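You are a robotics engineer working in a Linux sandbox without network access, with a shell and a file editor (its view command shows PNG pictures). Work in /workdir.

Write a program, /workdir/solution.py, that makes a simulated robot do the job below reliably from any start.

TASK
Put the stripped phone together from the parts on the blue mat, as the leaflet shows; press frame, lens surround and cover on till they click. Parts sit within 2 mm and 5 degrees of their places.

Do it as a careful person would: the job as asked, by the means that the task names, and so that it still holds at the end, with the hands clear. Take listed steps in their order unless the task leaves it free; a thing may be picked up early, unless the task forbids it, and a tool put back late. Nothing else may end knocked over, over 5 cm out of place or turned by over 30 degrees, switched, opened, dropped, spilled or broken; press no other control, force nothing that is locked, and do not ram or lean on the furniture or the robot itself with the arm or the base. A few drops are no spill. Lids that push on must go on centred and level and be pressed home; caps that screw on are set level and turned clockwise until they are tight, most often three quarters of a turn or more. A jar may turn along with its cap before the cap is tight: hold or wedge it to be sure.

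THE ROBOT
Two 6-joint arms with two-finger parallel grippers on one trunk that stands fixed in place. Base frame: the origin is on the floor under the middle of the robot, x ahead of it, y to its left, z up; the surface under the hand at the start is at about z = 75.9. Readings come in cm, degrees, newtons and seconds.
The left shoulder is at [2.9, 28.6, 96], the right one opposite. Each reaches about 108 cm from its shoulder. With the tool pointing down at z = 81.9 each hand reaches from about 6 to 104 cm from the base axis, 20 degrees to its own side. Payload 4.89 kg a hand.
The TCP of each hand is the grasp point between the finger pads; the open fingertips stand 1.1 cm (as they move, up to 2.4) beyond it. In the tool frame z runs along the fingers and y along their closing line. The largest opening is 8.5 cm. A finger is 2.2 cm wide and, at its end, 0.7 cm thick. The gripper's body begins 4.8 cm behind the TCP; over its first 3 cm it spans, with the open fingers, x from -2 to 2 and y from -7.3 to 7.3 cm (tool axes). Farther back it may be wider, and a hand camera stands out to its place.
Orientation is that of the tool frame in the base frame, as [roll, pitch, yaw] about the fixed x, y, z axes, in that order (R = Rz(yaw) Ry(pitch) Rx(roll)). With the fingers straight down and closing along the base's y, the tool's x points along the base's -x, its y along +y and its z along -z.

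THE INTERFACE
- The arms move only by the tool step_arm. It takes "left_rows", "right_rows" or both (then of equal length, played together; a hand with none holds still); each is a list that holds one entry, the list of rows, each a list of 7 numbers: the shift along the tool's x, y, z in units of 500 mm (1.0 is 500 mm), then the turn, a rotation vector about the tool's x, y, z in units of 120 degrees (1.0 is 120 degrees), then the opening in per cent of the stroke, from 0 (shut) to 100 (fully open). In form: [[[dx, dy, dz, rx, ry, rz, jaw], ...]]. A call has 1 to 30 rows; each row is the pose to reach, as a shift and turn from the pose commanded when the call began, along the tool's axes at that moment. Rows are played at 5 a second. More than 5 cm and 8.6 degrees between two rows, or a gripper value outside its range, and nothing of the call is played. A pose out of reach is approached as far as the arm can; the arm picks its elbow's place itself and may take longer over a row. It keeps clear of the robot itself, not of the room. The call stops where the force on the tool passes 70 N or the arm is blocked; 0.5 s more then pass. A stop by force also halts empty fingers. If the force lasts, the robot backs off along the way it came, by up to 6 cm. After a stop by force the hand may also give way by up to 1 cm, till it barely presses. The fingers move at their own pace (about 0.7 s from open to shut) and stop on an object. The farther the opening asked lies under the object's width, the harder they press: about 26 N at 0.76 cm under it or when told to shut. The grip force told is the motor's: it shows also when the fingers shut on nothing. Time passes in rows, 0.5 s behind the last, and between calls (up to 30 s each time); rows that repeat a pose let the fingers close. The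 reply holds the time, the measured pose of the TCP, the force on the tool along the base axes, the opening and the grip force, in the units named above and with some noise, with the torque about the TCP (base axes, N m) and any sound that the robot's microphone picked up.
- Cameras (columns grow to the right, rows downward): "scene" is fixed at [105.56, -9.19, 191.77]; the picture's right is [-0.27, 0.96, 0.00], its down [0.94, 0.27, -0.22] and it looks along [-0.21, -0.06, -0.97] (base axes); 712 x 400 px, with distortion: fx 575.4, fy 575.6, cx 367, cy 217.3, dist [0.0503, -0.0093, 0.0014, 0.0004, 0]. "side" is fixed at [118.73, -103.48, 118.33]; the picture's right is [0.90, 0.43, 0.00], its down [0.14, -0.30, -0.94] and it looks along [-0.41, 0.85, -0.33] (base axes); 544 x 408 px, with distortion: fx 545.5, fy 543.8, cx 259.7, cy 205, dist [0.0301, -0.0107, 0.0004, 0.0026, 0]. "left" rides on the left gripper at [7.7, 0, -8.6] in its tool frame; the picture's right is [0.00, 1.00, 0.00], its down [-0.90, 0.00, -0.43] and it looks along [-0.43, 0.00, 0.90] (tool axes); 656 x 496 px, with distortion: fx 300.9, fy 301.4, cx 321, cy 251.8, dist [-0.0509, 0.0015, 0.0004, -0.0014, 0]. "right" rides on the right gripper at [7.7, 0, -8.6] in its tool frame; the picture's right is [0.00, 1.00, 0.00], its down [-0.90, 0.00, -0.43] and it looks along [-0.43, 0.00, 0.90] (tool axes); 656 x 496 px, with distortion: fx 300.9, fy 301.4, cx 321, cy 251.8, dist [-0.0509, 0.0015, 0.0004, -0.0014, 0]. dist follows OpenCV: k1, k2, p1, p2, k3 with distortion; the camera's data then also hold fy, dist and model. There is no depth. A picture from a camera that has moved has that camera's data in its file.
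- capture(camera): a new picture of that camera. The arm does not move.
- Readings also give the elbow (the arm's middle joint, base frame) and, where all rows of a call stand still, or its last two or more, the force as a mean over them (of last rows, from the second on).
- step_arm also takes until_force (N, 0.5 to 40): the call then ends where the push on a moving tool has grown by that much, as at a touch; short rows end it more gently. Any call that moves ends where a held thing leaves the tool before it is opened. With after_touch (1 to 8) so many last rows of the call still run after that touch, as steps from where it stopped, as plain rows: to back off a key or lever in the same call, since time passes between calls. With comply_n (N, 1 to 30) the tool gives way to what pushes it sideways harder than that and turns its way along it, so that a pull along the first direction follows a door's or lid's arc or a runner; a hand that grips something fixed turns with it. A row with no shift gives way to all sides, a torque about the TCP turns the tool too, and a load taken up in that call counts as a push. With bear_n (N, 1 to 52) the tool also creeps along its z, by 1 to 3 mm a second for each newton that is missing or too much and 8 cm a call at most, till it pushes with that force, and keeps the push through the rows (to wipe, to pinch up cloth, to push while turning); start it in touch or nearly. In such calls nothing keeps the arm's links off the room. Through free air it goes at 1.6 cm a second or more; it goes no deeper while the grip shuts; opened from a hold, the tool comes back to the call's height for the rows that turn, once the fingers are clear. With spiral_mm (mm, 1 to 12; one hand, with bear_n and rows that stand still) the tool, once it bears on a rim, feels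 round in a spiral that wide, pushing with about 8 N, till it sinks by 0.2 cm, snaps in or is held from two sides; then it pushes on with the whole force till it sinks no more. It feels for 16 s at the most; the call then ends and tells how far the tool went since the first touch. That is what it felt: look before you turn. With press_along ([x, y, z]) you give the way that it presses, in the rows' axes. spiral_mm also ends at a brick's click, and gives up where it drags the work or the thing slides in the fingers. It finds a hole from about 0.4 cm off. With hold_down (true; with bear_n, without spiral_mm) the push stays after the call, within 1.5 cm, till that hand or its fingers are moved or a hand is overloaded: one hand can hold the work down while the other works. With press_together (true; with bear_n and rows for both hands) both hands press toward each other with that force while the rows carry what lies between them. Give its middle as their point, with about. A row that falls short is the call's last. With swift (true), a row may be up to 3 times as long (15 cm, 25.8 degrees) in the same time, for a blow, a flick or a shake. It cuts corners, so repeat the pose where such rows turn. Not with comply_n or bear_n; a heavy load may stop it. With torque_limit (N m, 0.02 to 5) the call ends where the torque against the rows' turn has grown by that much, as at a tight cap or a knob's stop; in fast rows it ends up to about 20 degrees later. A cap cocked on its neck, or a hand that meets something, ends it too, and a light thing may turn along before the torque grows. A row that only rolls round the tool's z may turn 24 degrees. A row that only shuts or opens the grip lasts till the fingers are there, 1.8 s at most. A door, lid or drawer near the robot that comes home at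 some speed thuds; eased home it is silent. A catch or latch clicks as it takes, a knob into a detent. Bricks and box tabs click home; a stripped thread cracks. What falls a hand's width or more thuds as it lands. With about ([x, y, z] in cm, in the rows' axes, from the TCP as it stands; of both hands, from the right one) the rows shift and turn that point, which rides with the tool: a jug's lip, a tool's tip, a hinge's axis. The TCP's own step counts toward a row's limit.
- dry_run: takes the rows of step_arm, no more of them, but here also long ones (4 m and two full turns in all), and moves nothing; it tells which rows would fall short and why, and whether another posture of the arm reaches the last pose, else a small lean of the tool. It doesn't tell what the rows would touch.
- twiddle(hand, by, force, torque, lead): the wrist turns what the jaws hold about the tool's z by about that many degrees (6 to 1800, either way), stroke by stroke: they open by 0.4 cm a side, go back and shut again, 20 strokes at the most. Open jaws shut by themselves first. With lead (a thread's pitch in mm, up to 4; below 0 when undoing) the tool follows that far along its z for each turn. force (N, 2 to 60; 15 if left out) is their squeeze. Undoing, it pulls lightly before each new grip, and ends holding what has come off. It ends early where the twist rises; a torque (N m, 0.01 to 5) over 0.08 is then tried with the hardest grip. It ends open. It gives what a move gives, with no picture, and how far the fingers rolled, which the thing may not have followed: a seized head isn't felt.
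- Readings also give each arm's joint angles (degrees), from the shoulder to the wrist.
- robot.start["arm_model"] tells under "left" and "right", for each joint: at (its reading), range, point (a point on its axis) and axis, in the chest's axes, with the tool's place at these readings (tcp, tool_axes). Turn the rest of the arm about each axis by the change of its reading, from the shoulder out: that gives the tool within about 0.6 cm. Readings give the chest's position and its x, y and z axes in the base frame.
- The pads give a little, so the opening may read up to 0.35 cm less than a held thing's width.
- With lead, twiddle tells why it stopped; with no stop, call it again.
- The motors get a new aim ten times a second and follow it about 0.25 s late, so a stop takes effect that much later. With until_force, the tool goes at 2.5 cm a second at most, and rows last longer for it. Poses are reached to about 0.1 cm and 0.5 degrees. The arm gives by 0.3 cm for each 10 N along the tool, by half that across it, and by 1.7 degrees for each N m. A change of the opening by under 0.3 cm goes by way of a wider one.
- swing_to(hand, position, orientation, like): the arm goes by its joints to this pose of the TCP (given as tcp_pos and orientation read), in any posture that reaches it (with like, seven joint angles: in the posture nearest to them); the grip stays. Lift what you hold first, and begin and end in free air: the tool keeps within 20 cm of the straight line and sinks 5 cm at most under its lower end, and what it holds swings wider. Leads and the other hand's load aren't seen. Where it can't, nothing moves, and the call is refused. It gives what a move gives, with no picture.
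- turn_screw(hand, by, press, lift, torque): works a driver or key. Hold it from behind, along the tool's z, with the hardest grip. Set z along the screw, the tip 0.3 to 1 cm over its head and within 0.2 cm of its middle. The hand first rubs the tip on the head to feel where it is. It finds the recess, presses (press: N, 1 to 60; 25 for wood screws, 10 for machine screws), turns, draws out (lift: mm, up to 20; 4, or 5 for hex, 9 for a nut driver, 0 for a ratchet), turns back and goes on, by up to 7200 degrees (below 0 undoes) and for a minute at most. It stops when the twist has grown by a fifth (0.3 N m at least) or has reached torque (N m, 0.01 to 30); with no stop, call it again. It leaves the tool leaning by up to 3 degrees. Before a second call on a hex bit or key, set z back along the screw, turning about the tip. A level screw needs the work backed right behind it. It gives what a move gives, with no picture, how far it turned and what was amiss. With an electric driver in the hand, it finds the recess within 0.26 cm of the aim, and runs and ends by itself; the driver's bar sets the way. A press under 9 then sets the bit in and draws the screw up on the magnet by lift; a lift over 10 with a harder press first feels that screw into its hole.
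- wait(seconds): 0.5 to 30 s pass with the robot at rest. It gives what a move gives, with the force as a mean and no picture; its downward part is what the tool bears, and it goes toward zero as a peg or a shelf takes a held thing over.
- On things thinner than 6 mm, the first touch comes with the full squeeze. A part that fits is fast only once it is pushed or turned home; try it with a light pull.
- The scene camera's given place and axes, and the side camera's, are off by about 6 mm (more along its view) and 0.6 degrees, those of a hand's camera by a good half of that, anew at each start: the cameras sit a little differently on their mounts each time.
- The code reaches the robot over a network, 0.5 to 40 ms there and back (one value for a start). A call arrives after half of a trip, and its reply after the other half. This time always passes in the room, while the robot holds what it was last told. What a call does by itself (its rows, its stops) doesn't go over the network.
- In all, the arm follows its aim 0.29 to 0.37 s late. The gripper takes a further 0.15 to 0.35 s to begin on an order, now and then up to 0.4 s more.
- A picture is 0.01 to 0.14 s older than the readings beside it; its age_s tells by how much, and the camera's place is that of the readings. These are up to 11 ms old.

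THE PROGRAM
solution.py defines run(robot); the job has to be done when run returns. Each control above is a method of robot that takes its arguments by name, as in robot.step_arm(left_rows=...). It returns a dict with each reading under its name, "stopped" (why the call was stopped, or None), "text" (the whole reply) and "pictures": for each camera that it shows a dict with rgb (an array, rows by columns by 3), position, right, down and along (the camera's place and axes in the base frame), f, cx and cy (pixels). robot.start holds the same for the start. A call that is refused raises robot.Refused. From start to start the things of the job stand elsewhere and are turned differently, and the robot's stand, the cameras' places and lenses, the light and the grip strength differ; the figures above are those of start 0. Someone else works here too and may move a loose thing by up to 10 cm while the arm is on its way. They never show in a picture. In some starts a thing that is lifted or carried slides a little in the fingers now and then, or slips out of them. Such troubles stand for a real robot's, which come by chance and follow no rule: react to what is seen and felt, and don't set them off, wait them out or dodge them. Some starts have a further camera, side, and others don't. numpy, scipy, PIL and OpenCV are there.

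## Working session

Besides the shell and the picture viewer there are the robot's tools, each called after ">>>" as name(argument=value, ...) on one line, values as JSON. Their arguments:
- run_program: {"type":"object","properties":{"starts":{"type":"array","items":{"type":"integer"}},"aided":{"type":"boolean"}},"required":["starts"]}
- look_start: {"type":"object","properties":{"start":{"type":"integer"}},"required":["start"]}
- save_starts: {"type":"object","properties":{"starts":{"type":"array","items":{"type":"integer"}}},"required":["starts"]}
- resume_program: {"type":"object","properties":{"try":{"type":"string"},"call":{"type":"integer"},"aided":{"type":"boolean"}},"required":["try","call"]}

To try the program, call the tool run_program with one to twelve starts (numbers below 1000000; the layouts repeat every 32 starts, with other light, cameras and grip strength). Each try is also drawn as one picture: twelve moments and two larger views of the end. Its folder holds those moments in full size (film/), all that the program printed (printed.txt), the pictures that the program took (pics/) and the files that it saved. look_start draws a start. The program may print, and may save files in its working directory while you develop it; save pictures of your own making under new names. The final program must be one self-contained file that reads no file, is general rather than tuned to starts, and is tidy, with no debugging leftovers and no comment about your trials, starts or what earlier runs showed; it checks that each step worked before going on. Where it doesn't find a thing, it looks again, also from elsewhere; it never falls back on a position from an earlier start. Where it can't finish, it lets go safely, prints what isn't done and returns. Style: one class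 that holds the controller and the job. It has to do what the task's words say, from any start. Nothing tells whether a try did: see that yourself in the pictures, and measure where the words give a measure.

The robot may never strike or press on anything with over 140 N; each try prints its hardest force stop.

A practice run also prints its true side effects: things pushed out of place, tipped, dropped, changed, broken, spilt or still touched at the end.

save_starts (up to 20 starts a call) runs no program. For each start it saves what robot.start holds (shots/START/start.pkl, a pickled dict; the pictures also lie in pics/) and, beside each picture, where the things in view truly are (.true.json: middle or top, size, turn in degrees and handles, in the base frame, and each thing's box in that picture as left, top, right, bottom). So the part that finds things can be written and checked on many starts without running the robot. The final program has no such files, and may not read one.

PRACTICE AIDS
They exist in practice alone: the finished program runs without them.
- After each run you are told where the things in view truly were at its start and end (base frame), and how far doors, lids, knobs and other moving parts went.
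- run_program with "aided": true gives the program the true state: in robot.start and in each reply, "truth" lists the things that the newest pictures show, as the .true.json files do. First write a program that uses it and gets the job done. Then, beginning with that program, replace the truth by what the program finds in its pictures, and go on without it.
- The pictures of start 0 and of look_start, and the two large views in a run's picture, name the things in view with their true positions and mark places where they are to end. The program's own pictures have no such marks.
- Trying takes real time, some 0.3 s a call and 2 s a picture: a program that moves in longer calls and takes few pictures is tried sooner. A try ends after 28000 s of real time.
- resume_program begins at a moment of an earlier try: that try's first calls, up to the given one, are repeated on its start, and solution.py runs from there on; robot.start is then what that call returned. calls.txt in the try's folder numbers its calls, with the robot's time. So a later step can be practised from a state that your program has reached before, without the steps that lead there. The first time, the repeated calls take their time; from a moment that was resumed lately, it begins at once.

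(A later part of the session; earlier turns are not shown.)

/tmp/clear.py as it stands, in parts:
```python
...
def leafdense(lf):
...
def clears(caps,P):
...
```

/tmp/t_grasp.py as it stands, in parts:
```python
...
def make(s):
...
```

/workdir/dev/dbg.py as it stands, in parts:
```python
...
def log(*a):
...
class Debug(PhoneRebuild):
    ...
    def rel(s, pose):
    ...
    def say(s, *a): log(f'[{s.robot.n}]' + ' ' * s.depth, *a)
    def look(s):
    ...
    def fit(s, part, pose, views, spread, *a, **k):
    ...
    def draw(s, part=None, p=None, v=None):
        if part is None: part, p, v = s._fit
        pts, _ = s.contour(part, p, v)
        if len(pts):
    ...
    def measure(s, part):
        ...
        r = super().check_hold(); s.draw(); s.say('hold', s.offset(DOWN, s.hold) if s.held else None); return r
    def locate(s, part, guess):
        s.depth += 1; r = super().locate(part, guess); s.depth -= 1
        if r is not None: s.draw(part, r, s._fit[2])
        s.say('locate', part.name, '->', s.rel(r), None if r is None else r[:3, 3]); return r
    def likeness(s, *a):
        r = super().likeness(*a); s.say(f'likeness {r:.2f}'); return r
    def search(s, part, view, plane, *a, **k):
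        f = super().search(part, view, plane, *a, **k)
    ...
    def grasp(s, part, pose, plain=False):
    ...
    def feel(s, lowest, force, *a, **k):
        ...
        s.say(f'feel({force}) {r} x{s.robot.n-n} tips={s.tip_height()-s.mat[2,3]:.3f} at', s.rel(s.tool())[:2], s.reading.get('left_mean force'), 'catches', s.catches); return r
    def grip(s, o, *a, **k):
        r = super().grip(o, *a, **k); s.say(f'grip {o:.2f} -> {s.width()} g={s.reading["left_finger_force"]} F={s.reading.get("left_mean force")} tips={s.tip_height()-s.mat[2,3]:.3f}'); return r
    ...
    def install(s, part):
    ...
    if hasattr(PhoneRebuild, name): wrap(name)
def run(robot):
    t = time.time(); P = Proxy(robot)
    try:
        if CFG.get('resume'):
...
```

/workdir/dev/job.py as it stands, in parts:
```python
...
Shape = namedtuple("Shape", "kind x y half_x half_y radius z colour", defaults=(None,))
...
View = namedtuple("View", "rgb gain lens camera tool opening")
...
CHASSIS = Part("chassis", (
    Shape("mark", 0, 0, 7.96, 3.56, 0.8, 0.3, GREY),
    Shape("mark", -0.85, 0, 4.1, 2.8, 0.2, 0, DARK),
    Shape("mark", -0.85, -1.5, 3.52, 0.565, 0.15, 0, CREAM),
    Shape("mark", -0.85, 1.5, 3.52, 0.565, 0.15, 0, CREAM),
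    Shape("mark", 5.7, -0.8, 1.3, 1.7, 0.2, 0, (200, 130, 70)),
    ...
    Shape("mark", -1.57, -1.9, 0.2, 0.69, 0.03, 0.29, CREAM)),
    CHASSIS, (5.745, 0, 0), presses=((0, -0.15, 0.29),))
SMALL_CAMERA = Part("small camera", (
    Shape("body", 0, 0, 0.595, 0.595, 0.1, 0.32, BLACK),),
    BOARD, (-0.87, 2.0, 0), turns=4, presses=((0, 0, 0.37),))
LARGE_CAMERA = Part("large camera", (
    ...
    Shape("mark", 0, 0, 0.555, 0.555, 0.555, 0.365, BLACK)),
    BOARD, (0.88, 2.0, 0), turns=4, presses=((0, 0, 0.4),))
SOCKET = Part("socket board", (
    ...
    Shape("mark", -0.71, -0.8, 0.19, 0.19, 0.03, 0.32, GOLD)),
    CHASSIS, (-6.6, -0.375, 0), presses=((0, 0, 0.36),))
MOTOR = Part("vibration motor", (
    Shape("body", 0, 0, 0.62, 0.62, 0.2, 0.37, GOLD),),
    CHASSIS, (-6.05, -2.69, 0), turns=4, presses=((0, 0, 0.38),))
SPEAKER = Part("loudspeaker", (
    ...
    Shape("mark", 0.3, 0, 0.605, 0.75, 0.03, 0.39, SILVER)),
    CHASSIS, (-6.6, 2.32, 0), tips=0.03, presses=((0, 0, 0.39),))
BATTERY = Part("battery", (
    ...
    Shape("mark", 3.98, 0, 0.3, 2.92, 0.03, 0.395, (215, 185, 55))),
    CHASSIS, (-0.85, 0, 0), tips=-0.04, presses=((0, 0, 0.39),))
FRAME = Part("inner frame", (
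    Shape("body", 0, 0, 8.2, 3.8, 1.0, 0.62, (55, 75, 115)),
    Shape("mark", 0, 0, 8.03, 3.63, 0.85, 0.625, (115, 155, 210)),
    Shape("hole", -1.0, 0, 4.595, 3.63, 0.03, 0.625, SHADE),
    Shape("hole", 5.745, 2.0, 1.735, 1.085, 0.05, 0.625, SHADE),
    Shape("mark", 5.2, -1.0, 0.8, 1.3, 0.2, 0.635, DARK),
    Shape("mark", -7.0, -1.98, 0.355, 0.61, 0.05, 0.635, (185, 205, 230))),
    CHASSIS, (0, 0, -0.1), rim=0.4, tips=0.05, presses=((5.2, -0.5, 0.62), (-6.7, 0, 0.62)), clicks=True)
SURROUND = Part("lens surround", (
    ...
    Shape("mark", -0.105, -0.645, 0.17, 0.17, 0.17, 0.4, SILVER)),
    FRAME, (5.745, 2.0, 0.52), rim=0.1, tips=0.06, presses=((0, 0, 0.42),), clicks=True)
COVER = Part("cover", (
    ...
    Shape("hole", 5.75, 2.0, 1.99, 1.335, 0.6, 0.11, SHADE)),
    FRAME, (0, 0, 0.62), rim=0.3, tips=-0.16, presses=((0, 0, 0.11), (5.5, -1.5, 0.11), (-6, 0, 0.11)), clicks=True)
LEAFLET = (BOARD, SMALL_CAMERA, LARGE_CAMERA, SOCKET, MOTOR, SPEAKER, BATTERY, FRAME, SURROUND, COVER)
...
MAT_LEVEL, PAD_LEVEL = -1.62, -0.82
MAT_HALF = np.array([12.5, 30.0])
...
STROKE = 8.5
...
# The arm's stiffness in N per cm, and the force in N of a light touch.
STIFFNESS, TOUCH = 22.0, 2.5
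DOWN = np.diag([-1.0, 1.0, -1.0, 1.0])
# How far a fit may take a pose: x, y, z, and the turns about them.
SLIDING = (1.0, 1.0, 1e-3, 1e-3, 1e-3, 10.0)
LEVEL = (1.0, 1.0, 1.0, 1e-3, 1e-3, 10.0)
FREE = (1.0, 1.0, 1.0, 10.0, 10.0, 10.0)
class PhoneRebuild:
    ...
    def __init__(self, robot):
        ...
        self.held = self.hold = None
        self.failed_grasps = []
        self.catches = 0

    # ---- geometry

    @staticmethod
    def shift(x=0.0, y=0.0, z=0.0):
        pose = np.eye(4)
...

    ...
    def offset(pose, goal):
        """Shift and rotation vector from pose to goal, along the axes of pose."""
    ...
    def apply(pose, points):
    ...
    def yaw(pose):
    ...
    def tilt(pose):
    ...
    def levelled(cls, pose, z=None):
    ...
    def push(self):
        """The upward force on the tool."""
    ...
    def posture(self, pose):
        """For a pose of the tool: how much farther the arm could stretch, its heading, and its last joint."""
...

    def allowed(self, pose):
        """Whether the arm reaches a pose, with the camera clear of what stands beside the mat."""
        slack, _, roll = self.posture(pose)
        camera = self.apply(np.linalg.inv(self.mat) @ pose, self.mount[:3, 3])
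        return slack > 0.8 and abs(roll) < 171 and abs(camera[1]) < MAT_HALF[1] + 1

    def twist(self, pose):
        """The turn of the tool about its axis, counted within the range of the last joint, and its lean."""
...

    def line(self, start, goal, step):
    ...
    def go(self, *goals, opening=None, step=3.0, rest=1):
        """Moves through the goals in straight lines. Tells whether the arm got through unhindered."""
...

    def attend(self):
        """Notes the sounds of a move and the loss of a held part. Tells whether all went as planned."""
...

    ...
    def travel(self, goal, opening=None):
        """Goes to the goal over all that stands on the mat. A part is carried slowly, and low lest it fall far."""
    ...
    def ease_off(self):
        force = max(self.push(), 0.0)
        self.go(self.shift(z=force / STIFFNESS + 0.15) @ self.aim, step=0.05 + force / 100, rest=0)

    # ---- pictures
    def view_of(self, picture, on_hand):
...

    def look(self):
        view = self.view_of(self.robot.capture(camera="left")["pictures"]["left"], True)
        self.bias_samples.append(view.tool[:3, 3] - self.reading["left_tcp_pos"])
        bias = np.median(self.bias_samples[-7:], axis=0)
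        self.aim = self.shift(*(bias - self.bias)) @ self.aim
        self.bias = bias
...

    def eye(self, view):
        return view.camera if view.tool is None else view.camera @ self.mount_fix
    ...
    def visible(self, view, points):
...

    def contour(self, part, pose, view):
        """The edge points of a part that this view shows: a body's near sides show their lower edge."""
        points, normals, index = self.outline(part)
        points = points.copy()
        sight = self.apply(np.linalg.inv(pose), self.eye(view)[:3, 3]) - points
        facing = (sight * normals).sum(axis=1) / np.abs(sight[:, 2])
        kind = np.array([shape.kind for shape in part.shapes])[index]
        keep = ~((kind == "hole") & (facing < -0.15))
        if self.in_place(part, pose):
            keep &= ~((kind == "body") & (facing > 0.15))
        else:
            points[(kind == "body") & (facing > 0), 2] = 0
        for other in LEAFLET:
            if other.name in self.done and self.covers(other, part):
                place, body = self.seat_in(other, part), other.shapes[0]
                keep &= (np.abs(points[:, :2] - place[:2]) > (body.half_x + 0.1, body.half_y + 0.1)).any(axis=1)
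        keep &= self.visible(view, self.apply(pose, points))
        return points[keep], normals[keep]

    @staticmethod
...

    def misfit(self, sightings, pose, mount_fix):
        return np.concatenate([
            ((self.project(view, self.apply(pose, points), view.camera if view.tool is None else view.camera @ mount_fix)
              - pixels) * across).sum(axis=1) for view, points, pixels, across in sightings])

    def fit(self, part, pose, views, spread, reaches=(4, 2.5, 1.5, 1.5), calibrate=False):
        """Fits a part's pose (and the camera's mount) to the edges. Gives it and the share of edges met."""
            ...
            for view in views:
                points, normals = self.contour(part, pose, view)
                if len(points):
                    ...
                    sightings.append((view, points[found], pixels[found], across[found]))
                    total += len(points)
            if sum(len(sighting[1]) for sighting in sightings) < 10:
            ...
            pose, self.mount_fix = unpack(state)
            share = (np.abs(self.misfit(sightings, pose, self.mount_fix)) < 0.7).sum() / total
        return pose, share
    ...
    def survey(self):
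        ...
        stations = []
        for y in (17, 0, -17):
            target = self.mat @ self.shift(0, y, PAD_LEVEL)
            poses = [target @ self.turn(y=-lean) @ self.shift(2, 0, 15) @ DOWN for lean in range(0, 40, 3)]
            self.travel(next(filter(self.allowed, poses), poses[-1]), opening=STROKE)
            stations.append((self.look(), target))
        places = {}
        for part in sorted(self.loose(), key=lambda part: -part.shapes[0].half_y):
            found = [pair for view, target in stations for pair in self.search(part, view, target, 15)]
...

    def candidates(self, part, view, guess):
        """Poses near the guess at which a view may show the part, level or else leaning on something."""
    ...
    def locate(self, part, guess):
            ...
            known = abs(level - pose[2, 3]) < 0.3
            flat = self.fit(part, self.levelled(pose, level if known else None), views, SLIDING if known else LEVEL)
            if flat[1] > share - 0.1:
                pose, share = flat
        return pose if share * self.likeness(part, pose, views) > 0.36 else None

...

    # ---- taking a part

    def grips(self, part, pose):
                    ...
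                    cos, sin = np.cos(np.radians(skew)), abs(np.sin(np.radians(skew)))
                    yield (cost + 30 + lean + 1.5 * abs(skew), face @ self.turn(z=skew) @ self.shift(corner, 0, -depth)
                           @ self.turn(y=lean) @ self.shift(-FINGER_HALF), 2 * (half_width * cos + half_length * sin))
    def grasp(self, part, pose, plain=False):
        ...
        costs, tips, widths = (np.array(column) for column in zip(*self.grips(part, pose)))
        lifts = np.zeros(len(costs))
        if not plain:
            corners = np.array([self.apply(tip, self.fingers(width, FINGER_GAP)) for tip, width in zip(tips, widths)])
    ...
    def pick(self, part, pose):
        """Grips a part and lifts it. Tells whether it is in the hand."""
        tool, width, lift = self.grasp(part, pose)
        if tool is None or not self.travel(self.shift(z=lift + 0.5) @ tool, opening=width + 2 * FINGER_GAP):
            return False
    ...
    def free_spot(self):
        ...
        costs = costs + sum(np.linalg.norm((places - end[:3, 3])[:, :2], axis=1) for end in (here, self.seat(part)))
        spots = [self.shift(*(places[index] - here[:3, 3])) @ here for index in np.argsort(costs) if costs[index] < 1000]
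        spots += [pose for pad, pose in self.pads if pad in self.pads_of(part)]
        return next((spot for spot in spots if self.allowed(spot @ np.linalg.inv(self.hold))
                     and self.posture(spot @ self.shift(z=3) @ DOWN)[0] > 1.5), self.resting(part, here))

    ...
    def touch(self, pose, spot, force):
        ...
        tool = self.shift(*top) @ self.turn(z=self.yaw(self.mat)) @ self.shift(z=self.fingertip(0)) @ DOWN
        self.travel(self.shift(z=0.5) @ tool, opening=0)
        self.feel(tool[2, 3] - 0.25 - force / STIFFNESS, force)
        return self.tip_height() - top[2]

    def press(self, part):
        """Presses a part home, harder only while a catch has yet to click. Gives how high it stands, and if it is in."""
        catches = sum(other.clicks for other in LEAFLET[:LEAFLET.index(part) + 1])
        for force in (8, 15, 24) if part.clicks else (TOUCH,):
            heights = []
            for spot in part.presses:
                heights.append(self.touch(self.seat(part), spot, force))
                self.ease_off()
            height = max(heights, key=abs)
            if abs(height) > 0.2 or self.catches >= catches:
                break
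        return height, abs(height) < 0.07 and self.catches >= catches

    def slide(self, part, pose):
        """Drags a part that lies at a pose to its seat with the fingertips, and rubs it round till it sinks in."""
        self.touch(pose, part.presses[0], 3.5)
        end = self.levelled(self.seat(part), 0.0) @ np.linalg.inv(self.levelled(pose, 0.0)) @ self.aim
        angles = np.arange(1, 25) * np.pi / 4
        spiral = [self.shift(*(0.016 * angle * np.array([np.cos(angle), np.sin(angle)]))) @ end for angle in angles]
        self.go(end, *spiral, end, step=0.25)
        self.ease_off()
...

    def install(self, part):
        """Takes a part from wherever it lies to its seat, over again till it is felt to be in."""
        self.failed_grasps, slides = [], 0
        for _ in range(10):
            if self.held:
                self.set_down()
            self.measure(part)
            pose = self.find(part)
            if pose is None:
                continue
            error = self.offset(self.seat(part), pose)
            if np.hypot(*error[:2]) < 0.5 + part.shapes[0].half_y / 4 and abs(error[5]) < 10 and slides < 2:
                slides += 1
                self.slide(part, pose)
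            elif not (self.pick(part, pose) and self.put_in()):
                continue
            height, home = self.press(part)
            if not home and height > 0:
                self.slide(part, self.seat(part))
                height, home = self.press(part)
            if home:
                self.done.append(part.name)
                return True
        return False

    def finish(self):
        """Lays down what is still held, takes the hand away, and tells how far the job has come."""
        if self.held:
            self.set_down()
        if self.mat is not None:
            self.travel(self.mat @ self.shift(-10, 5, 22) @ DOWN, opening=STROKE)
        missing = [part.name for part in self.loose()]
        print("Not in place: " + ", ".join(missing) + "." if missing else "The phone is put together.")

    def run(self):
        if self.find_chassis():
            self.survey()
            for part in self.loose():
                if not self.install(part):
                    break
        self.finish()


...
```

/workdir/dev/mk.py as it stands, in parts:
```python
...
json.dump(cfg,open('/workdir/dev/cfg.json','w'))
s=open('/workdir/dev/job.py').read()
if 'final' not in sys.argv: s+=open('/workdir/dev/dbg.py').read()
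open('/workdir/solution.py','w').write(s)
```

```bash
cd /workdir; cp dev/job.py dev/job_v2.py; cat > /tmp/ed1.py <<'EOF'
import re
p='/workdir/dev/job.py'; s=open(p).read()
def rep(a,b,n=1):
    global s
    assert s.count(a)==n,(s.count(a),a); s=s.replace(a,b)
def between(a,b,new):
    global s
    i=s.index(a); j=s.index(b,i); s=s[:i]+new+s[j:]
# heights of the press spots
rep("presses=((0, -0.15, 0.29),))","presses=((0, -0.15, 0.325),))")
rep("turns=4, presses=((0, 0, 0.37),))","turns=4, presses=((-0.1, 0, 0.435),))")
rep("turns=4, presses=((0, 0, 0.4),))","turns=4, presses=((0.15, 0, 0.42),))")
rep("presses=((0, 0, 0.36),))","presses=((0, 0, 0.425),))")
rep("turns=4, presses=((0, 0, 0.38),))","turns=4, presses=((0, 0, 0.385),))")
rep("tips=0.03, presses=((0, 0, 0.39),))","tips=0.03, presses=((0, 0, 0.415),))")
rep("tips=-0.04, presses=((0, 0, 0.39),))","tips=-0.04, presses=((0, 0, 0.43),))")
rep("CHASSIS, (0, 0, -0.1), rim=0.4, tips=0.05, presses=((5.2, -0.5, 0.62), (-6.7, 0, 0.62)), clicks=True)",
    "CHASSIS, (0, 0, -0.07), rim=0.4, tips=0.05, presses=((5.2, -0.5, 0.66), (-6.7, 0, 0.66)), clicks=True)")
rep("presses=((0, 0, 0.42),), clicks=True)","presses=((0, 0, 0.47),), clicks=True)")
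rep("presses=((0, 0, 0.11), (5.5, -1.5, 0.11), (-6, 0, 0.11)), clicks=True)","presses=((0, 0, 0.17), (-6, 0, 0.17), (5.5, -1.5, 0.17)), clicks=True)")
rep("""        self.failed_grasps = []
        self.catches = 0
""","""        self.failed_grasps = []
        self.catches = 0
        self.disturbed = False
""")
between('    def allowed(self, pose):','    def twist(','''    def allowed(self, pose):
        """Whether the arm reaches a pose, with the camera clear of what stands on and beside the mat."""
        slack, _, roll = self.posture(pose)
        camera = self.apply(np.linalg.inv(self.mat) @ pose, self.mount[:3, 3])
        return slack > 0.8 and abs(roll) < 171 and abs(camera[1]) < MAT_HALF[1] + 1 and camera[2] > 4

''')
between('    def attend(self):','    def grip(','''    def listen(self, reply):
        heard = " ".join(line for line in reply["text"].splitlines() if "heard" in line)
        self.catches += heard.count("snap") + heard.count("click") - heard.count("pop")

    def attend(self):
        """Notes the sounds of a move and the loss of a held part. Tells whether all went as planned."""
        self.listen(self.reading)
        if self.held and self.reading["left_finger_force"] < 2:
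            self.poses[self.held.name] = self.resting(self.held, self.tool() @ self.hold)
            self.held = None
            return False
        short = "out of reach" in self.reading["text"] and np.abs(self.offset(self.aim, self.tool())[:3]).max() > 0.25
        return not self.reading["stopped"] and not short

''')
between('    def look(self):','        self.bias_samples.append','''    def look(self):
        reply = self.robot.capture(camera="left")
        self.listen(reply)
        view = self.view_of(reply["pictures"]["left"], True)
''')
rep('''    def eye(self, view):''','''    def viewpoint(self, target, twist, distance):
        """A pose that shows a point ahead of the fingers, leaning only as far as the arm's reach demands."""
        heading = np.radians(self.posture(self.shift(*target) @ DOWN)[1])
        poses = [self.shift(*target) @ self.turn(lean * np.sin(heading), -lean * np.cos(heading)) @ self.turn(z=twist)
                 @ self.shift(2, 0, max(distance, 5.5 + 3.2 * np.tan(np.radians(lean)))) @ DOWN
                 for lean in range(0, 60, 3)]
        return next(filter(self.allowed, poses), None)

    def eye(self, view):''')
between('    def contour(self, part, pose, view):','    @staticmethod\n    def covers','''    def contour(self, part, pose, view):
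        """The edge points of a part that this view may show: a body's near sides have a lower edge too."""
        points, normals, index = self.outline(part)
        sight = self.apply(np.linalg.inv(pose), self.eye(view)[:3, 3]) - points
        facing = (sight * normals).sum(axis=1) / np.abs(sight[:, 2])
        kind = np.array([shape.kind for shape in part.shapes])[index]
        near, seated = (kind == "body") & (facing > 0.15), self.in_place(part, pose)
        keep = ~((kind == "hole") & (facing < -0.15)) & ~(near & seated)
        for other in LEAFLET:
            if other.name in self.done and self.covers(other, part):
                place, body = self.seat_in(other, part), other.shapes[0]
                keep &= (np.abs(points[:, :2] - place[:2]) > (body.half_x + 0.1, body.half_y + 0.1)).any(axis=1)
        lower = np.r_[np.zeros(keep.sum(), bool), np.ones((keep & near).sum(), bool)]
        points = np.vstack([points[keep], points[keep & near] * (1, 1, 0)])
        normals = np.vstack([normals[keep], normals[keep & near]])
        seen = self.visible(view, self.apply(pose, points))
        return points[seen], normals[seen], (seen & ~lower).sum()

''')
rep("points, normals = self.contour(part, pose, view)","points, normals, count = self.contour(part, pose, view)")
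rep("total += len(points)","total += count")
rep("< 0.7).sum() / total","< 0.7).sum() / max(total, 10)")
between('        for y in (17, 0, -17):','        places = {}','''        for y in (17, 0, -17):
            target = self.mat @ self.shift(0, y, PAD_LEVEL)
            tool = self.viewpoint(target[:3, 3], self.yaw(self.mat), 15)
            if tool is not None:
                self.travel(tool, opening=STROKE)
            stations.append((self.look(), target))
''')
between('    def candidates(self','    # ---- taking a part','''    def candidates(self, part, view, guess, reach):
        """Poses near the guess at which a view may show the part, level or else leaning on something."""
        heights = [z - guess[2, 3] for z in self.mat[2, 3] + np.array([MAT_LEVEL, PAD_LEVEL, -0.2, 0.4])]
        found = [pair for z in heights for pair in self.search(part, view, self.shift(z=z) @ guess, reach)[:2]]
        if max((score for score, _ in found), default=0) < 0.55:
            swing = 32 if part.shapes[0].half_y > 2 else 180
            for z in heights[1:]:
                for lean in (-24, -12, 12, 24):
                    for turn in (self.turn(x=lean), self.turn(y=lean)):
                        found += self.search(part, view, self.shift(z=z - 0.3) @ guess @ turn, reach, swing)[:1]
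        found.sort(key=lambda pair: -pair[0])
        return [self.upright(part, pose) for score, pose in found[:8] if score > max(0.22, 0.6 * found[0][0])]

    def refine(self, part, pose, views):
        """Fits a part from a rough pose, lying level unless a tilt fits clearly better. Gives (merit, pose)."""
        pose, share = self.fit(part, pose, views, FREE, (8, 5, 3, 2, 1.5))
        level = min(self.mat[2, 3] + np.array([MAT_LEVEL, PAD_LEVEL]), key=lambda level: abs(level - pose[2, 3]))
        known = abs(level - pose[2, 3]) < 0.35
        fits = [(pose, share - 0.12),
                self.fit(part, self.levelled(pose, level if known else None), views, SLIDING if known else LEVEL)]
        pose, share = max(fits, key=lambda fit: fit[1])
        return share * self.likeness(part, pose, views), pose

    def locate(self, part, guess, reach=4.5):
        """Looks at a part from three sides, near a guess. Gives its pose however it lies, or None."""
        tool = self.grasp(part, self.levelled(guess), plain=True)[0]
        last = self.yaw(self.mat) if tool is None else self.twist(tool)[0]
        inward = self.yaw(self.mat) + np.copysign(90, self.offset(self.mat, guess)[1])
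        first = min(last - 90, last + 90, key=lambda twist: abs(twist - inward) + abs(twist) / 10)
        views, poses = [], [guess]
        for twist, distance in zip(np.linspace(first, last, 3), (9, 5.5, 5.5)):
            target = np.r_[poses[0][:2, 3], max(guess[2, 3], self.mat[2, 3] + PAD_LEVEL)]
            tool = self.viewpoint(target, twist, distance)
            if tool is not None and self.travel(tool, opening=0):
                views.append(self.look())
                if len(views) == 1:
                    poses = self.candidates(part, views[0], self.levelled(guess), reach)
                if not poses:
                    return None
        if not views:
            return None
        merit, pose = max((self.refine(part, pose, views) for pose in poses), key=lambda fit: fit[0])
        return pose if merit > 0.36 else None

    def find(self, part):
        """Looks for a part where it was last, then all over the mat, then at its seat."""
        pose = self.locate(part, self.poses[part.name]) if part.name in self.poses else None
        if pose is None:
            last = self.poses.get(part.name)
            self.survey()
            if self.poses.get(part.name) is not last:
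                pose = self.locate(part, self.poses[part.name])
        return self.locate(part, self.seat(part)) if pose is None else pose

''')
rep("yield (cost + 30 + lean + 1.5 * abs(skew),","yield (cost + 30 + 1.5 * abs(skew),")
rep("""        lifts = np.zeros(len(costs))
""","""        costs += [self.tilt(tip) for tip in tips]
        lifts = np.zeros(len(costs))
""")
rep("""        tool, width, lift = self.grasp(part, pose)
""","""        self.disturbed |= self.on_phone(pose)
        tool, width, lift = self.grasp(part, pose)
""")
rep("""        spots = [self.shift(*(places[index] - here[:3, 3])) @ here for index in np.argsort(costs) if costs[index] < 1000]
        spots += [pose for pad, pose in self.pads if pad in self.pads_of(part)]
""","""        spots = [self.shift(*(place - here[:3, 3])) @ here for place in places[costs.argsort()[:(costs < 1000).sum()]]]
        spots += [pose for pad, pose in self.pads if pad in self.pads_of(part)]
""")
between('    def press(self, part):','    def slide(self','''    def press(self, part):
        """Presses a part home, harder only till it clicks. Gives how high it stands, and whether it is in."""
        due = [other for other in LEAFLET[LEAFLET.index(part)::-1] if other.clicks] if part.clicks else []
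        height = self.touch(self.seat(part), part.presses[0], TOUCH)
        if height < 0.2 and self.catches < len(due):
            for other, spot in [(other, spot) for other in due for spot in other.presses]:
                if self.catches < len(due):
                    self.press_on(other, spot, len(due))
            height = self.touch(self.seat(part), part.presses[0], TOUCH)
        self.ease_off()
        return height, abs(height) < (0.15 if part.clicks else 0.085) and self.catches >= len(due)

    def press_on(self, part, spot, catches):
        """Presses on a spot of a part with growing force, till so many catches hold."""
        self.touch(self.seat(part), spot, TOUCH)
        for force in (5, 8, 12, 18):
            if self.catches < catches:
                self.feel(self.aim[2, 3] - 0.5, force)

''')
rep('''        self.travel(self.shift(z=0.5) @ tool, opening=0)
''','''        if self.opening or np.abs(self.offset(tool, self.aim)[:2]).max() > 0.1 or self.push() > 2 * force:
            self.ease_off()
            self.travel(self.shift(z=0.5) @ tool, opening=0)
''')
rep('''        force = max(self.push(), 0.0)
        self.go(self.shift(z=force / STIFFNESS + 0.15) @ self.aim, step=0.05 + force / 100, rest=0)
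''','''        force = self.push()
        if force > TOUCH / 2:
            self.go(self.shift(z=force / STIFFNESS + 0.15) @ self.aim, step=0.05 + force / 100, rest=0)
''')
between('    def install(self, part):','    def finish(self):','''    def install(self, part):
        """Takes a part from wherever it lies to its seat, over again till it is felt to be in."""
        self.failed_grasps, slides, proud = [], 0, False
        for _ in range(12):
            if self.held:
                self.set_down()
            self.measure(part)
            pose = self.locate(part, self.seat(part), 1.2) if proud else self.find(part)
            if pose is None and proud:
                pose = self.seat(part) @ self.shift(z=part.rim / 2)
            if pose is None:
                continue
            self.poses[part.name], proud = pose, False
            error = self.offset(self.seat(part), pose)
            if np.hypot(*error[:2]) < 0.5 + part.shapes[0].half_y / 4 and abs(error[5]) < 10 and slides < 2:
                slides += 1
                self.slide(part, pose)
            elif self.pick(part, pose) and self.put_in():
                slides = 0
            else:
                if self.failed_grasps and not self.held and len(self.failed_grasps) % 3 == 0:
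                    self.survey()
                continue
            height, home = self.press(part)
            if not home and height > -0.085:
                self.slide(part, self.seat(part))
                height, home = self.press(part)
            if home:
                self.done.append(part.name)
                return True
            proud = height > -0.085
        return False

    def assemble(self):
        """Goes by the leaflet. If the fingers had to reach into the chassis, its parts are felt again at the end."""
        self.survey()
        inner = LEAFLET[:LEAFLET.index(FRAME)]
        for _ in range(2 * len(LEAFLET)):
            if self.disturbed and self.loose()[:1] == [FRAME]:
                self.done = [part.name for part in inner if self.press(part)[1]]
                self.disturbed = False
            if not self.loose() or not self.install(self.loose()[0]):
                break

''')
between('    def run(self):','\n\ndef run(robot)','''    def run(self):
        try:
            if self.find_chassis():
                self.assemble()
        except self.robot.Refused as refusal:
            print(f"The robot refused a call: {refusal}")
        self.finish()
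''')
open(p,'w').write(s)
d=open('/workdir/dev/dbg.py').read()
d=d.replace("pts, _ = s.contour(part, p, v)","pts = s.contour(part, p, v)[0]").replace("def locate(s, part, guess):","def locate(s, part, guess, *a):").replace("super().locate(part, guess)","super().locate(part, guess, *a)")
d=d.replace("    def likeness(s, *a):\n        r = super().likeness(*a); s.say(f'likeness {r:.2f}'); return r\n","    def refine(s, *a):\n        r = super().refine(*a); s.say(f'refine {r[0]:.2f}', s.rel(r[1])); return r\n")
open('/workdir/dev/dbg.py','w').write(d)
EOF
python3 /tmp/ed1.py && awk 'length>120{print FILENAME": "FNR}' dev/job.py
cat > /tmp/replay.py <<'EOF'
import sys,pickle,glob,re,numpy as np,importlib
sys.path.insert(0,'/workdir/dev')
np.set_printoptions(suppress=True, precision=2, linewidth=200)
import job
from job import *
NAMES={p.name:p for p in (*LEAFLET,CHASSIS)}
TN={'logic board':'logic board','large camera':'large camera','small camera':'small camera','socket board':'socket board','loudspeaker':'phone loudspeaker','vibration motor':'vibration motor','battery':'phone battery','inner frame':'inner frame','lens surround':'lens surround','cover':'teal phone cover','chassis':'phone chassis'}
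class R: pass
def load(d,k):
    x=pickle.load(open(f'/workdir/runs/{d}/v{k:04d}.pkl','rb')); v=x['view']
    return View(np.float32(v[0]),*v[1:]),x['state'],x.get('truth')
def mk(d,state,cls=PhoneRebuild):
    r=R(); r.start=pickle.load(open(f'/workdir/shots/{int(d.split("start")[1])%32}/start.pkl','rb'))
    J=cls(r); J.__dict__.update(state); J.pads=[(Shape(*a),b) for a,b in J.pads]; J.held=NAMES.get(J.held); return J
def true_of(truth,name):
    if not truth: return None
    th=truth['things'] if isinstance(truth,dict) else truth
    return next(((t['centre'],t['yaw']+90,t['tilt']) for t in th if t['name']==TN[name]),None)
def keys(d): return [int(f[-8:-4]) for f in sorted(glob.glob(f'/workdir/runs/{d}/v*.pkl'))]
EOF
cat > /tmp/t_loc.py <<'EOF'
from replay import *
for d in sys.argv[2:]:
    K=keys(d)
    for l in open(f'/workdir/runs/{d}/log.txt'):
        m=re.match(r'\[(\d+)\] locate (.*?) -> (.*)',l)
        if not m or 'None' in m[3] or not re.search(sys.argv[1],m[2]): continue
        k=int(m[1]); i=K.index(k); vs=[load(d,q) for q in K[i-2:i+1]]; J=mk(d,vs[0][1]); part=NAMES[m[2]]
        views=[v[0] for v in vs]; guess=J.poses[part.name]
        poses=J.candidates(part,views[0],J.levelled(guess),4.5)
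        if not poses: print(d,k,m[2],'none'); continue
        merit,pose=max((J.refine(part,p,views) for p in poses),key=lambda f:f[0])
        old=np.array(m[3].split(']')[0][1:].split(),float)
        print(d[4:],k,f'{m[2][:9]:9s} {merit:.2f}',J.offset(J.mat,pose),'old',old,'true',true_of(vs[-1][2],m[2]))
EOF
cd /tmp; time python3 t_loc.py 'large|motor' 018_start19 018_start0 018_start12 018_start13 018_start1 018_start5
```

```text
dev/job.py: 454
start19 105 large cam 0.64 [  8.48 -20.82  -0.82   0.     0.    -0.65] old [  8.45 -20.8   -0.66   3.73  13.81  -0.39] true ([81.3, -1.8, 77.5], 0.0, 0)
start19 122 large cam 0.57 [  8.21 -20.83  -0.8   -0.37  -0.51  -0.11] old [  8.19 -20.82  -0.68   0.72  14.04  -0.4 ] true ([81.0, -1.8, 77.5], 0.0, 0)
start19 141 large cam 0.60 [  7.63 -20.86  -1.07   0.     0.    -0.29] old [  7.8  -20.84  -1.1    3.65 -51.53   1.58] true ([80.4, -1.9, 77.2], 1.0, 55)
start19 156 large cam 0.60 [  7.54 -20.82  -1.13  -4.14  -3.04 -12.49] old [  7.53 -20.81  -1.11  -5.74 -15.38 -13.6 ] true ([80.3, -1.8, 77.2], -10.0, 54)
start19 247 vibration 0.73 [ -4.55 -26.3   -0.71  -3.71  -5.63  -1.59] old [ -4.56 -26.29  -0.65  -0.35  14.96   0.3 ] true ([68.3, -7.3, 77.5], 0.0, 0)
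start0 149 large cam 0.51 [  8.48 -20.79  -0.82  -0.     0.     0.57] old [  8.51 -20.8   -0.76  -2.84  -3.     0.8 ] true ([86.3, -11.8, 77.5], 0.0, 0)
start0 173 large cam 0.74 [ 3.95 -8.   -1.62 -0.    0.    0.12] old [ 3.9  -7.99 -1.46  1.33 14.36 -0.14] true ([81.7, 1.0, 76.7], 0.0, 0)
start0 199 large cam 0.79 [ 4.07 -8.01 -1.62 -0.    0.   -0.72] old [ 4.04 -8.01 -1.49  0.09 14.93 -0.37] true ([81.9, 1.0, 76.7], 0.0, 0)
start0 227 large cam 0.82 [ 4.14 -7.96 -1.62 -0.    0.   -0.68] old [ 4.14 -7.97 -1.54 -0.99 15.46 -1.21] true ([82.0, 1.0, 76.7], 0.0, 0)
start0 253 large cam 0.82 [ 4.12 -7.98 -1.62 -0.    0.   -1.32] old [ 4.08 -7.98 -1.49  0.52 14.76 -0.5 ] true ([81.9, 1.0, 76.7], -1.0, 0)
start0 285 large cam 0.83 [ 4.11 -7.95 -1.62 -0.    0.   -1.88] old [ 4.07 -7.94 -1.46  1.86 14.83 -1.4 ] true ([81.9, 1.0, 76.7], -1.0, 0)
start0 314 large cam 0.82 [ 4.11 -7.99 -1.62 -0.    0.   -3.14] old [ 4.04 -7.98 -1.42  0.48 14.96 -2.18] true ([81.9, 1.0, 76.7], -3.0, 0)
start0 340 large cam 0.76 [ 4.11 -8.05 -1.62 -0.    0.   -2.54] old [ 4.08 -8.04 -1.5   1.91 13.38 -1.69] true ([81.9, 0.9, 76.7], -2.0, 0)
start0 369 large cam 0.80 [ 4.12 -8.08 -1.66 -0.    0.   -1.95] old [ 4.16 -8.09 -1.64  0.48 13.09 -1.95] true ([81.9, 0.9, 76.7], -2.0, 0)
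start0 473 vibration 0.78 [ -4.49 -26.3   -0.77  -1.99  -5.11  -0.98] old [ -4.55 -26.3   -0.62   0.28  14.77   0.57] true ([73.3, -17.3, 77.5], 0.0, 0)
start0 499 vibration 0.98 [ -9.4  -12.16  -1.62  -0.     0.     0.76] old [ -9.4  -12.16  -1.5    1.56  16.28   0.94] true ([68.4, -3.2, 76.7], 1.0, 0)
start12 119 large cam 0.73 [  8.54 -20.8   -0.82  -0.    -0.    -0.13] old [  8.51 -20.78  -0.7    3.98  16.69   0.08] true ([86.3, 3.2, 77.5], 0.0, 0)
start12 144 large cam 0.73 [ 4.12 -8.   -1.62 -0.   -0.    0.31] old [ 4.09 -8.   -1.49  3.22 14.58  1.8 ] true ([81.9, 16.0, 76.7], 0.0, 0)
start12 227 vibration 0.89 [ -4.47 -26.31  -0.82  -0.    -0.    -0.3 ] old [ -4.44 -26.31  -0.78  -0.48  16.13   0.24] true ([73.3, -2.3, 77.5], 0.0, 0)
start13 126 large cam 0.69 [  8.51 -20.79  -0.82   0.    -0.    -0.8 ] old [  8.5  -20.77  -0.71   2.26  14.67  -1.09] true ([86.3, 3.2, 77.5], 0.0, 0)
start13 152 large cam 0.67 [ 4.08 -8.06 -1.61  0.   -0.   -2.22] old [ 4.01 -8.04 -1.43  2.65 15.12 -2.12] true ([81.9, 15.9, 76.7], -2.0, 0)
start13 321 vibration 0.80 [ -4.52 -26.3   -0.77  -2.57  -1.47  -1.22] old [ -4.51 -26.3   -0.7   -1.87  15.77  -0.48] true ([73.3, -2.3, 77.5], 0.0, 0)
start1 143 large cam 0.66 [  8.51 -20.78  -0.82  -0.     0.     0.2 ] old [  8.55 -20.77  -0.79  -1.73  15.66  -1.58] true ([86.3, -1.8, 77.5], 0.0, 0)
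start1 168 large cam 0.72 [ 3.99 -8.07 -1.62 -0.    0.   -1.37] old [ 4.09 -8.1  -1.69  0.47 14.38 -1.07] true ([81.8, 10.9, 76.7], -1.0, 0)
start1 249 vibration 0.79 [ -4.47 -26.31  -0.82  -0.     0.    -0.27] old [ -4.46 -26.33  -0.76  -3.68  17.2   -2.37] true ([73.3, -7.3, 77.5], 0.0, 0)
start5 111 large cam 0.65 [  8.52 -20.79  -0.82  -0.     0.    -0.13] old [  8.54 -20.8   -0.78  -1.13  15.34  -0.91] true ([81.3, 3.2, 77.5], 0.0, 0)
start5 182 vibration 0.71 [ -4.51 -26.31  -0.74  -1.69  -3.17  -0.11] old [ -4.55 -26.31  -0.61  -5.05  16.15  -1.06] true ([68.3, -2.3, 77.5], 0.0, 0)
real	1m41.114s
user	1m37.402s
sys	0m0.466s
```

```bash
cd /workdir; cat > /tmp/edlib.py <<'EOF'
p='/workdir/dev/job.py'; s=open(p).read()
def rep(a,b,n=1):
    global s
    assert s.count(a)==n,(s.count(a),a); s=s.replace(a,b)
def between(a,b,new):
    global s
    i=s.index(a); j=s.index(b,i); s=s[:i]+new+s[j:]
def save():
    open(p,'w').write(s)
    for i,l in enumerate(s.split('\n')):
        if len(l)>120: print('long',i+1,len(l))
EOF
cat > /tmp/ed2.py <<'EOF'
from edlib import *
rep('''        fits = [(pose, share - 0.12),
                self.fit(part, self.levelled(pose, level if known else None), views, SLIDING if known else LEVEL)]
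        pose, share = max(fits, key=lambda fit: fit[1])
''','''        flat = self.fit(part, self.levelled(pose, level if known else None), views, SLIDING if known else LEVEL)
        handicap = 0.12 if self.tilt(pose) > 1 + 5 / part.shapes[0].half_x else 0.3
        pose, share = max(flat, (pose, share - handicap), key=lambda fit: fit[1])
''')
between('    def misfit(self','    def fit(self','''    def misfit(self, sightings, pose, mount_fix):
        return np.concatenate([
            ((self.project(view, self.apply(pose, points), view.camera @ mount_fix) - pixels) * across).sum(axis=1)
            for view, points, pixels, across in sightings])

''')
rep("STIFFNESS, TOUCH = 22.0, 2.5\n","STIFFNESS, TOUCH = 22.0, 2.5\n# How far from its due height a part may be felt and still be in.\nFLUSH = 0.095\n")
rep("(0.15 if part.clicks else 0.085)","FLUSH * (1.5 if part.clicks else 1)")
rep("height > -0.085","height > -FLUSH",2)
rep('''        return next((spot for spot in spots if self.allowed(spot @ np.linalg.inv(self.hold))
''','''        spots += [spot @ self.turn(z=180) for spot in spots]
        return next((spot for spot in spots if self.allowed(spot @ np.linalg.inv(self.hold))
''')
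save()
EOF
cd /tmp; python3 ed2.py; cat > /tmp/t_view.py <<'EOF'
from t_grasp import *
from clear import *
import job
for s in map(int,sys.argv[1:]):
    J,T=make(s); P=leafdense(T['phone rebuild leaflet']); print('start',s)
    for y in (17,0,-17):
        t=J.viewpoint((J.mat@J.shift(0,y,-.82))[:3,3],0,15); print('   survey',None if t is None else round(J.tilt(t)),end='')
    print()
    for p in LEAFLET:
        if p.name not in J.poses: continue
        out=[]
        def travel(tool,opening=None):
            sl,caps=ik('left',tool[:3,3],tool[:3,:3]); c=clears(caps,P).min() if caps else -99
            worst=min(J.posture(q)[0] for q in J.line(J.aim,tool,3)); J.aim=tool
            out.append(f'(tw {J.twist(tool)[0]:.0f} lean {J.tilt(tool):.0f} tip {J.apply(tool,(0,0,2.42))[2]-77.32:.1f} cam {J.apply(tool,(7.7,0,-8.6))[2]-77.32:.1f} leaf {c:.1f} sl {worst:.1f})'); return False
        J.aim=J.seat(p)@J.shift(1.5,0,4.8)@DOWN if p.base.name in J.poses else J.aim
        J.travel=travel; J.locate(p,J.poses[p.name]); print(f'   {p.name[:10]:10s}',*out)
        J.poses[p.name]=J.seat(p); J.done.append(p.name)
EOF
python3 t_view.py 19 10 25
```

```text
start 19
   survey 0   survey 0   survey 0Traceback (most recent call last):
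  File "/tmp/t_view.py", line 16, in <module>
    J.aim=J.seat(p)@J.shift(1.5,0,4.8)@DOWN if p.base.name in J.poses else J.aim
          ~~~~~~~~~~~~~~~~~~~~~~~~~~~~^~~~~
ValueError: matmul: Input operand 1 has a mismatch in its core dimension 0, with gufunc signature (n?,k),(k,m?)->(n?,m?) (size 3 is different from 4)
```

```bash
cd /tmp; sed -i 's/^import job$/import job; DOWN=job.DOWN/' t_view.py; python3 t_view.py 19 10 25
```

```text
start 19
   survey 0   survey 0   survey 0
   logic boar (tw -90 lean 0 tip 6.6 cam 17.6 leaf 16.9 sl 7.6) (tw -45 lean 0 tip 3.1 cam 14.1 leaf 16.7 sl 7.2) (tw 0 lean 0 tip 3.1 cam 14.1 leaf 18.4 sl 7.2)
   small came (tw -90 lean 3 tip 6.6 cam 17.5 leaf 5.5 sl 2.3) (tw -45 lean 3 tip 3.3 cam 14.0 leaf 6.8 sl 1.8) (tw 0 lean 3 tip 3.3 cam 14.0 leaf 6.9 sl 1.8)
   large came (tw -90 lean 0 tip 6.6 cam 17.6 leaf 9.9 sl 3.2) (tw -45 lean 0 tip 3.1 cam 14.1 leaf 11.1 sl 2.8) (tw 0 lean 0 tip 3.1 cam 14.1 leaf 11.3 sl 2.9)
   socket boa (tw -90 lean 0 tip 6.6 cam 17.6 leaf 8.0 sl 8.2) (tw -45 lean 0 tip 3.1 cam 14.1 leaf 7.4 sl 8.0) (tw 0 lean 0 tip 3.1 cam 14.1 leaf 9.9 sl 8.0)
   vibration  (tw -90 lean 0 tip 6.6 cam 17.6 leaf 2.1 sl 10.6) (tw -45 lean 0 tip 3.1 cam 14.1 leaf -0.1 sl 10.5) (tw 0 lean 0 tip 3.1 cam 14.1 leaf 1.7 sl 10.5)
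   loudspeake (tw -90 lean 0 tip 6.6 cam 17.6 leaf 2.7 sl 5.1) (tw -45 lean 0 tip 3.1 cam 14.1 leaf 3.6 sl 4.9) (tw 0 lean 0 tip 3.1 cam 14.1 leaf 4.4 sl 4.9)
   battery    (tw -90 lean 0 tip 6.6 cam 17.6 leaf 15.6 sl 16.8) (tw -45 lean 0 tip 3.1 cam 14.1 leaf 13.6 sl 16.5) (tw 0 lean 0 tip 3.1 cam 14.1 leaf 14.4 sl 16.6)
   inner fram (tw 90 lean 0 tip 6.6 cam 17.6 leaf 39.0 sl 20.3) (tw 45 lean 0 tip 3.1 cam 14.1 leaf 39.5 sl 23.2) (tw 0 lean 0 tip 3.1 cam 14.1 leaf 39.6 sl 22.4)
   lens surro (tw -90 lean 0 tip 6.6 cam 17.6 leaf 7.4 sl 13.9) (tw -45 lean 0 tip 3.1 cam 14.1 leaf 5.2 sl 13.8) (tw 0 lean 0 tip 3.1 cam 14.1 leaf 6.0 sl 13.8)
   cover      (tw 90 lean 0 tip 6.6 cam 17.6 leaf 50.6 sl 20.3) (tw 45 lean 0 tip 3.1 cam 14.1 leaf 51.1 sl 21.9) (tw 0 lean 0 tip 3.1 cam 14.1 leaf 51.2 sl 21.4)
start 10
   survey 0   survey 0   survey 6
   logic boar (tw -90 lean 12 tip 6.6 cam 16.8 leaf 20.9 sl 1.1) (tw -135 lean 9 tip 3.4 cam 14.8 leaf 20.9 sl 0.8) (tw -180 lean 9 tip 3.2 cam 15.3 leaf 19.7 sl 1.0)
   small came (tw -90 lean 27 tip 6.3 cam 14.5 leaf 10.1 sl 1.5) (tw -135 lean 27 tip 3.9 cam 14.8 leaf 10.2 sl 1.6) (tw -180 lean 24 tip 3.4 cam 16.2 leaf 9.4 sl 2.0)
   large came (tw -90 lean 21 tip 6.4 cam 15.6 leaf 14.3 sl 1.3) (tw -135 lean 21 tip 3.8 cam 15.0 leaf 14.4 sl 1.5) (tw -180 lean 18 tip 3.4 cam 16.0 leaf 13.3 sl 2.0)
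   socket boa (tw -90 lean 12 tip 6.6 cam 16.7 leaf 12.5 sl 1.4) (tw -135 lean 9 tip 3.4 cam 14.7 leaf 12.4 sl 1.1) (tw -180 lean 6 tip 3.2 cam 14.9 leaf 10.6 sl 0.9)
   vibration  (tw -90 lean 9 tip 6.7 cam 16.9 leaf 7.1 sl 1.8) (tw -135 lean 6 tip 3.3 cam 14.5 leaf 4.7 sl 1.7) (tw -180 lean 3 tip 3.2 cam 14.5 leaf 3.3 sl 1.5)
   loudspeake (tw -90 lean 18 tip 6.6 cam 15.9 leaf 7.9 sl 1.4) (tw -135 lean 15 tip 3.7 cam 14.9 leaf 7.6 sl 0.9) (tw -180 lean 15 tip 3.4 cam 15.7 leaf 5.8 sl 1.1)
   battery    (tw -90 lean 0 tip 6.6 cam 17.6 leaf 19.0 sl 3.1) (tw -45 lean 0 tip 3.1 cam 14.1 leaf 17.1 sl 2.8) (tw 0 lean 0 tip 3.1 cam 14.1 leaf 17.9 sl 2.8)
   inner fram (tw 90 lean 0 tip 6.6 cam 17.6 leaf 42.5 sl 7.5) (tw 45 lean 0 tip 3.1 cam 14.1 leaf 43.0 sl 11.5) (tw 0 lean 0 tip 3.1 cam 14.1 leaf 43.0 sl 10.6)
   lens surro (tw -90 lean 3 tip 6.6 cam 17.4 leaf 11.2 sl 1.8) (tw -45 lean 3 tip 3.3 cam 14.0 leaf 8.9 sl 1.3) (tw -0 lean 3 tip 3.3 cam 14.0 leaf 9.4 sl 1.4)
   cover      (tw 90 lean 0 tip 6.6 cam 17.6 leaf 54.0 sl 7.6) (tw 45 lean 0 tip 3.1 cam 14.1 leaf 54.5 sl 11.6) (tw 0 lean 0 tip 3.1 cam 14.1 leaf 54.7 sl 10.9)
start 25
   survey 0   survey 0   survey 12
   logic boar (tw -90 lean 18 tip 6.5 cam 16.0 leaf 19.4 sl -0.1) (tw -135 lean 15 tip 3.6 cam 15.0 leaf 19.4 sl 1.4) (tw -180 lean 12 tip 3.3 cam 15.5 leaf 18.1 sl 1.1)
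   small came (tw 30 lean 33 tip 6.1 cam 13.2 leaf 8.3 sl 1.7) (tw 75 lean 30 tip 4.0 cam 14.5 leaf 6.7 sl 1.1) (tw 120 lean 30 tip 3.4 cam 16.3 leaf 8.2 sl 1.2)
   large came (tw -90 lean 27 tip 6.3 cam 14.5 leaf 13.0 sl -0.0) (tw -135 lean 27 tip 3.9 cam 14.8 leaf 13.1 sl 1.6) (tw -180 lean 24 tip 3.4 cam 16.2 leaf 11.9 sl 2.0)
   socket boa (tw -90 lean 18 tip 6.6 cam 15.9 leaf 11.3 sl 1.8) (tw -135 lean 15 tip 3.7 cam 14.9 leaf 11.0 sl 1.2) (tw -180 lean 12 tip 3.3 cam 15.5 leaf 9.1 sl 1.1)
   vibration  (tw -90 lean 15 tip 6.6 cam 16.2 leaf 6.5 sl 2.0) (tw -135 lean 12 tip 3.6 cam 14.7 leaf 3.2 sl 1.5) (tw -180 lean 9 tip 3.3 cam 15.2 leaf 2.1 sl 1.4)
   loudspeake (tw -90 lean 24 tip 6.4 cam 14.9 leaf 6.8 sl 1.5) (tw -135 lean 24 tip 3.9 cam 14.7 leaf 6.7 sl 1.6) (tw -180 lean 21 tip 3.4 cam 16.1 leaf 4.5 sl 2.1)
   battery    (tw -90 lean 3 tip 6.6 cam 17.4 leaf 17.3 sl 2.1) (tw -45 lean 3 tip 3.3 cam 14.0 leaf 15.4 sl 1.7) (tw 0 lean 3 tip 3.3 cam 14.0 leaf 16.2 sl 1.7)
   inner fram (tw 90 lean 0 tip 6.6 cam 17.6 leaf 40.4 sl 5.5) (tw 45 lean 0 tip 3.1 cam 14.1 leaf 41.0 sl 10.2) (tw 0 lean 0 tip 3.1 cam 14.1 leaf 41.2 sl 9.2)
   lens surro (tw -90 lean 9 tip 6.7 cam 16.9 leaf 10.3 sl 0.8) (tw -135 lean 6 tip 3.3 cam 14.5 leaf 8.1 sl 2.0) (tw -180 lean 3 tip 3.2 cam 14.5 leaf 6.9 sl 1.8)
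   cover      (tw 90 lean 0 tip 6.6 cam 17.6 leaf 52.0 sl 5.7) (tw 45 lean 0 tip 3.1 cam 14.1 leaf 52.6 sl 11.0) (tw 0 lean 0 tip 3.1 cam 14.1 leaf 52.9 sl 10.2)
```

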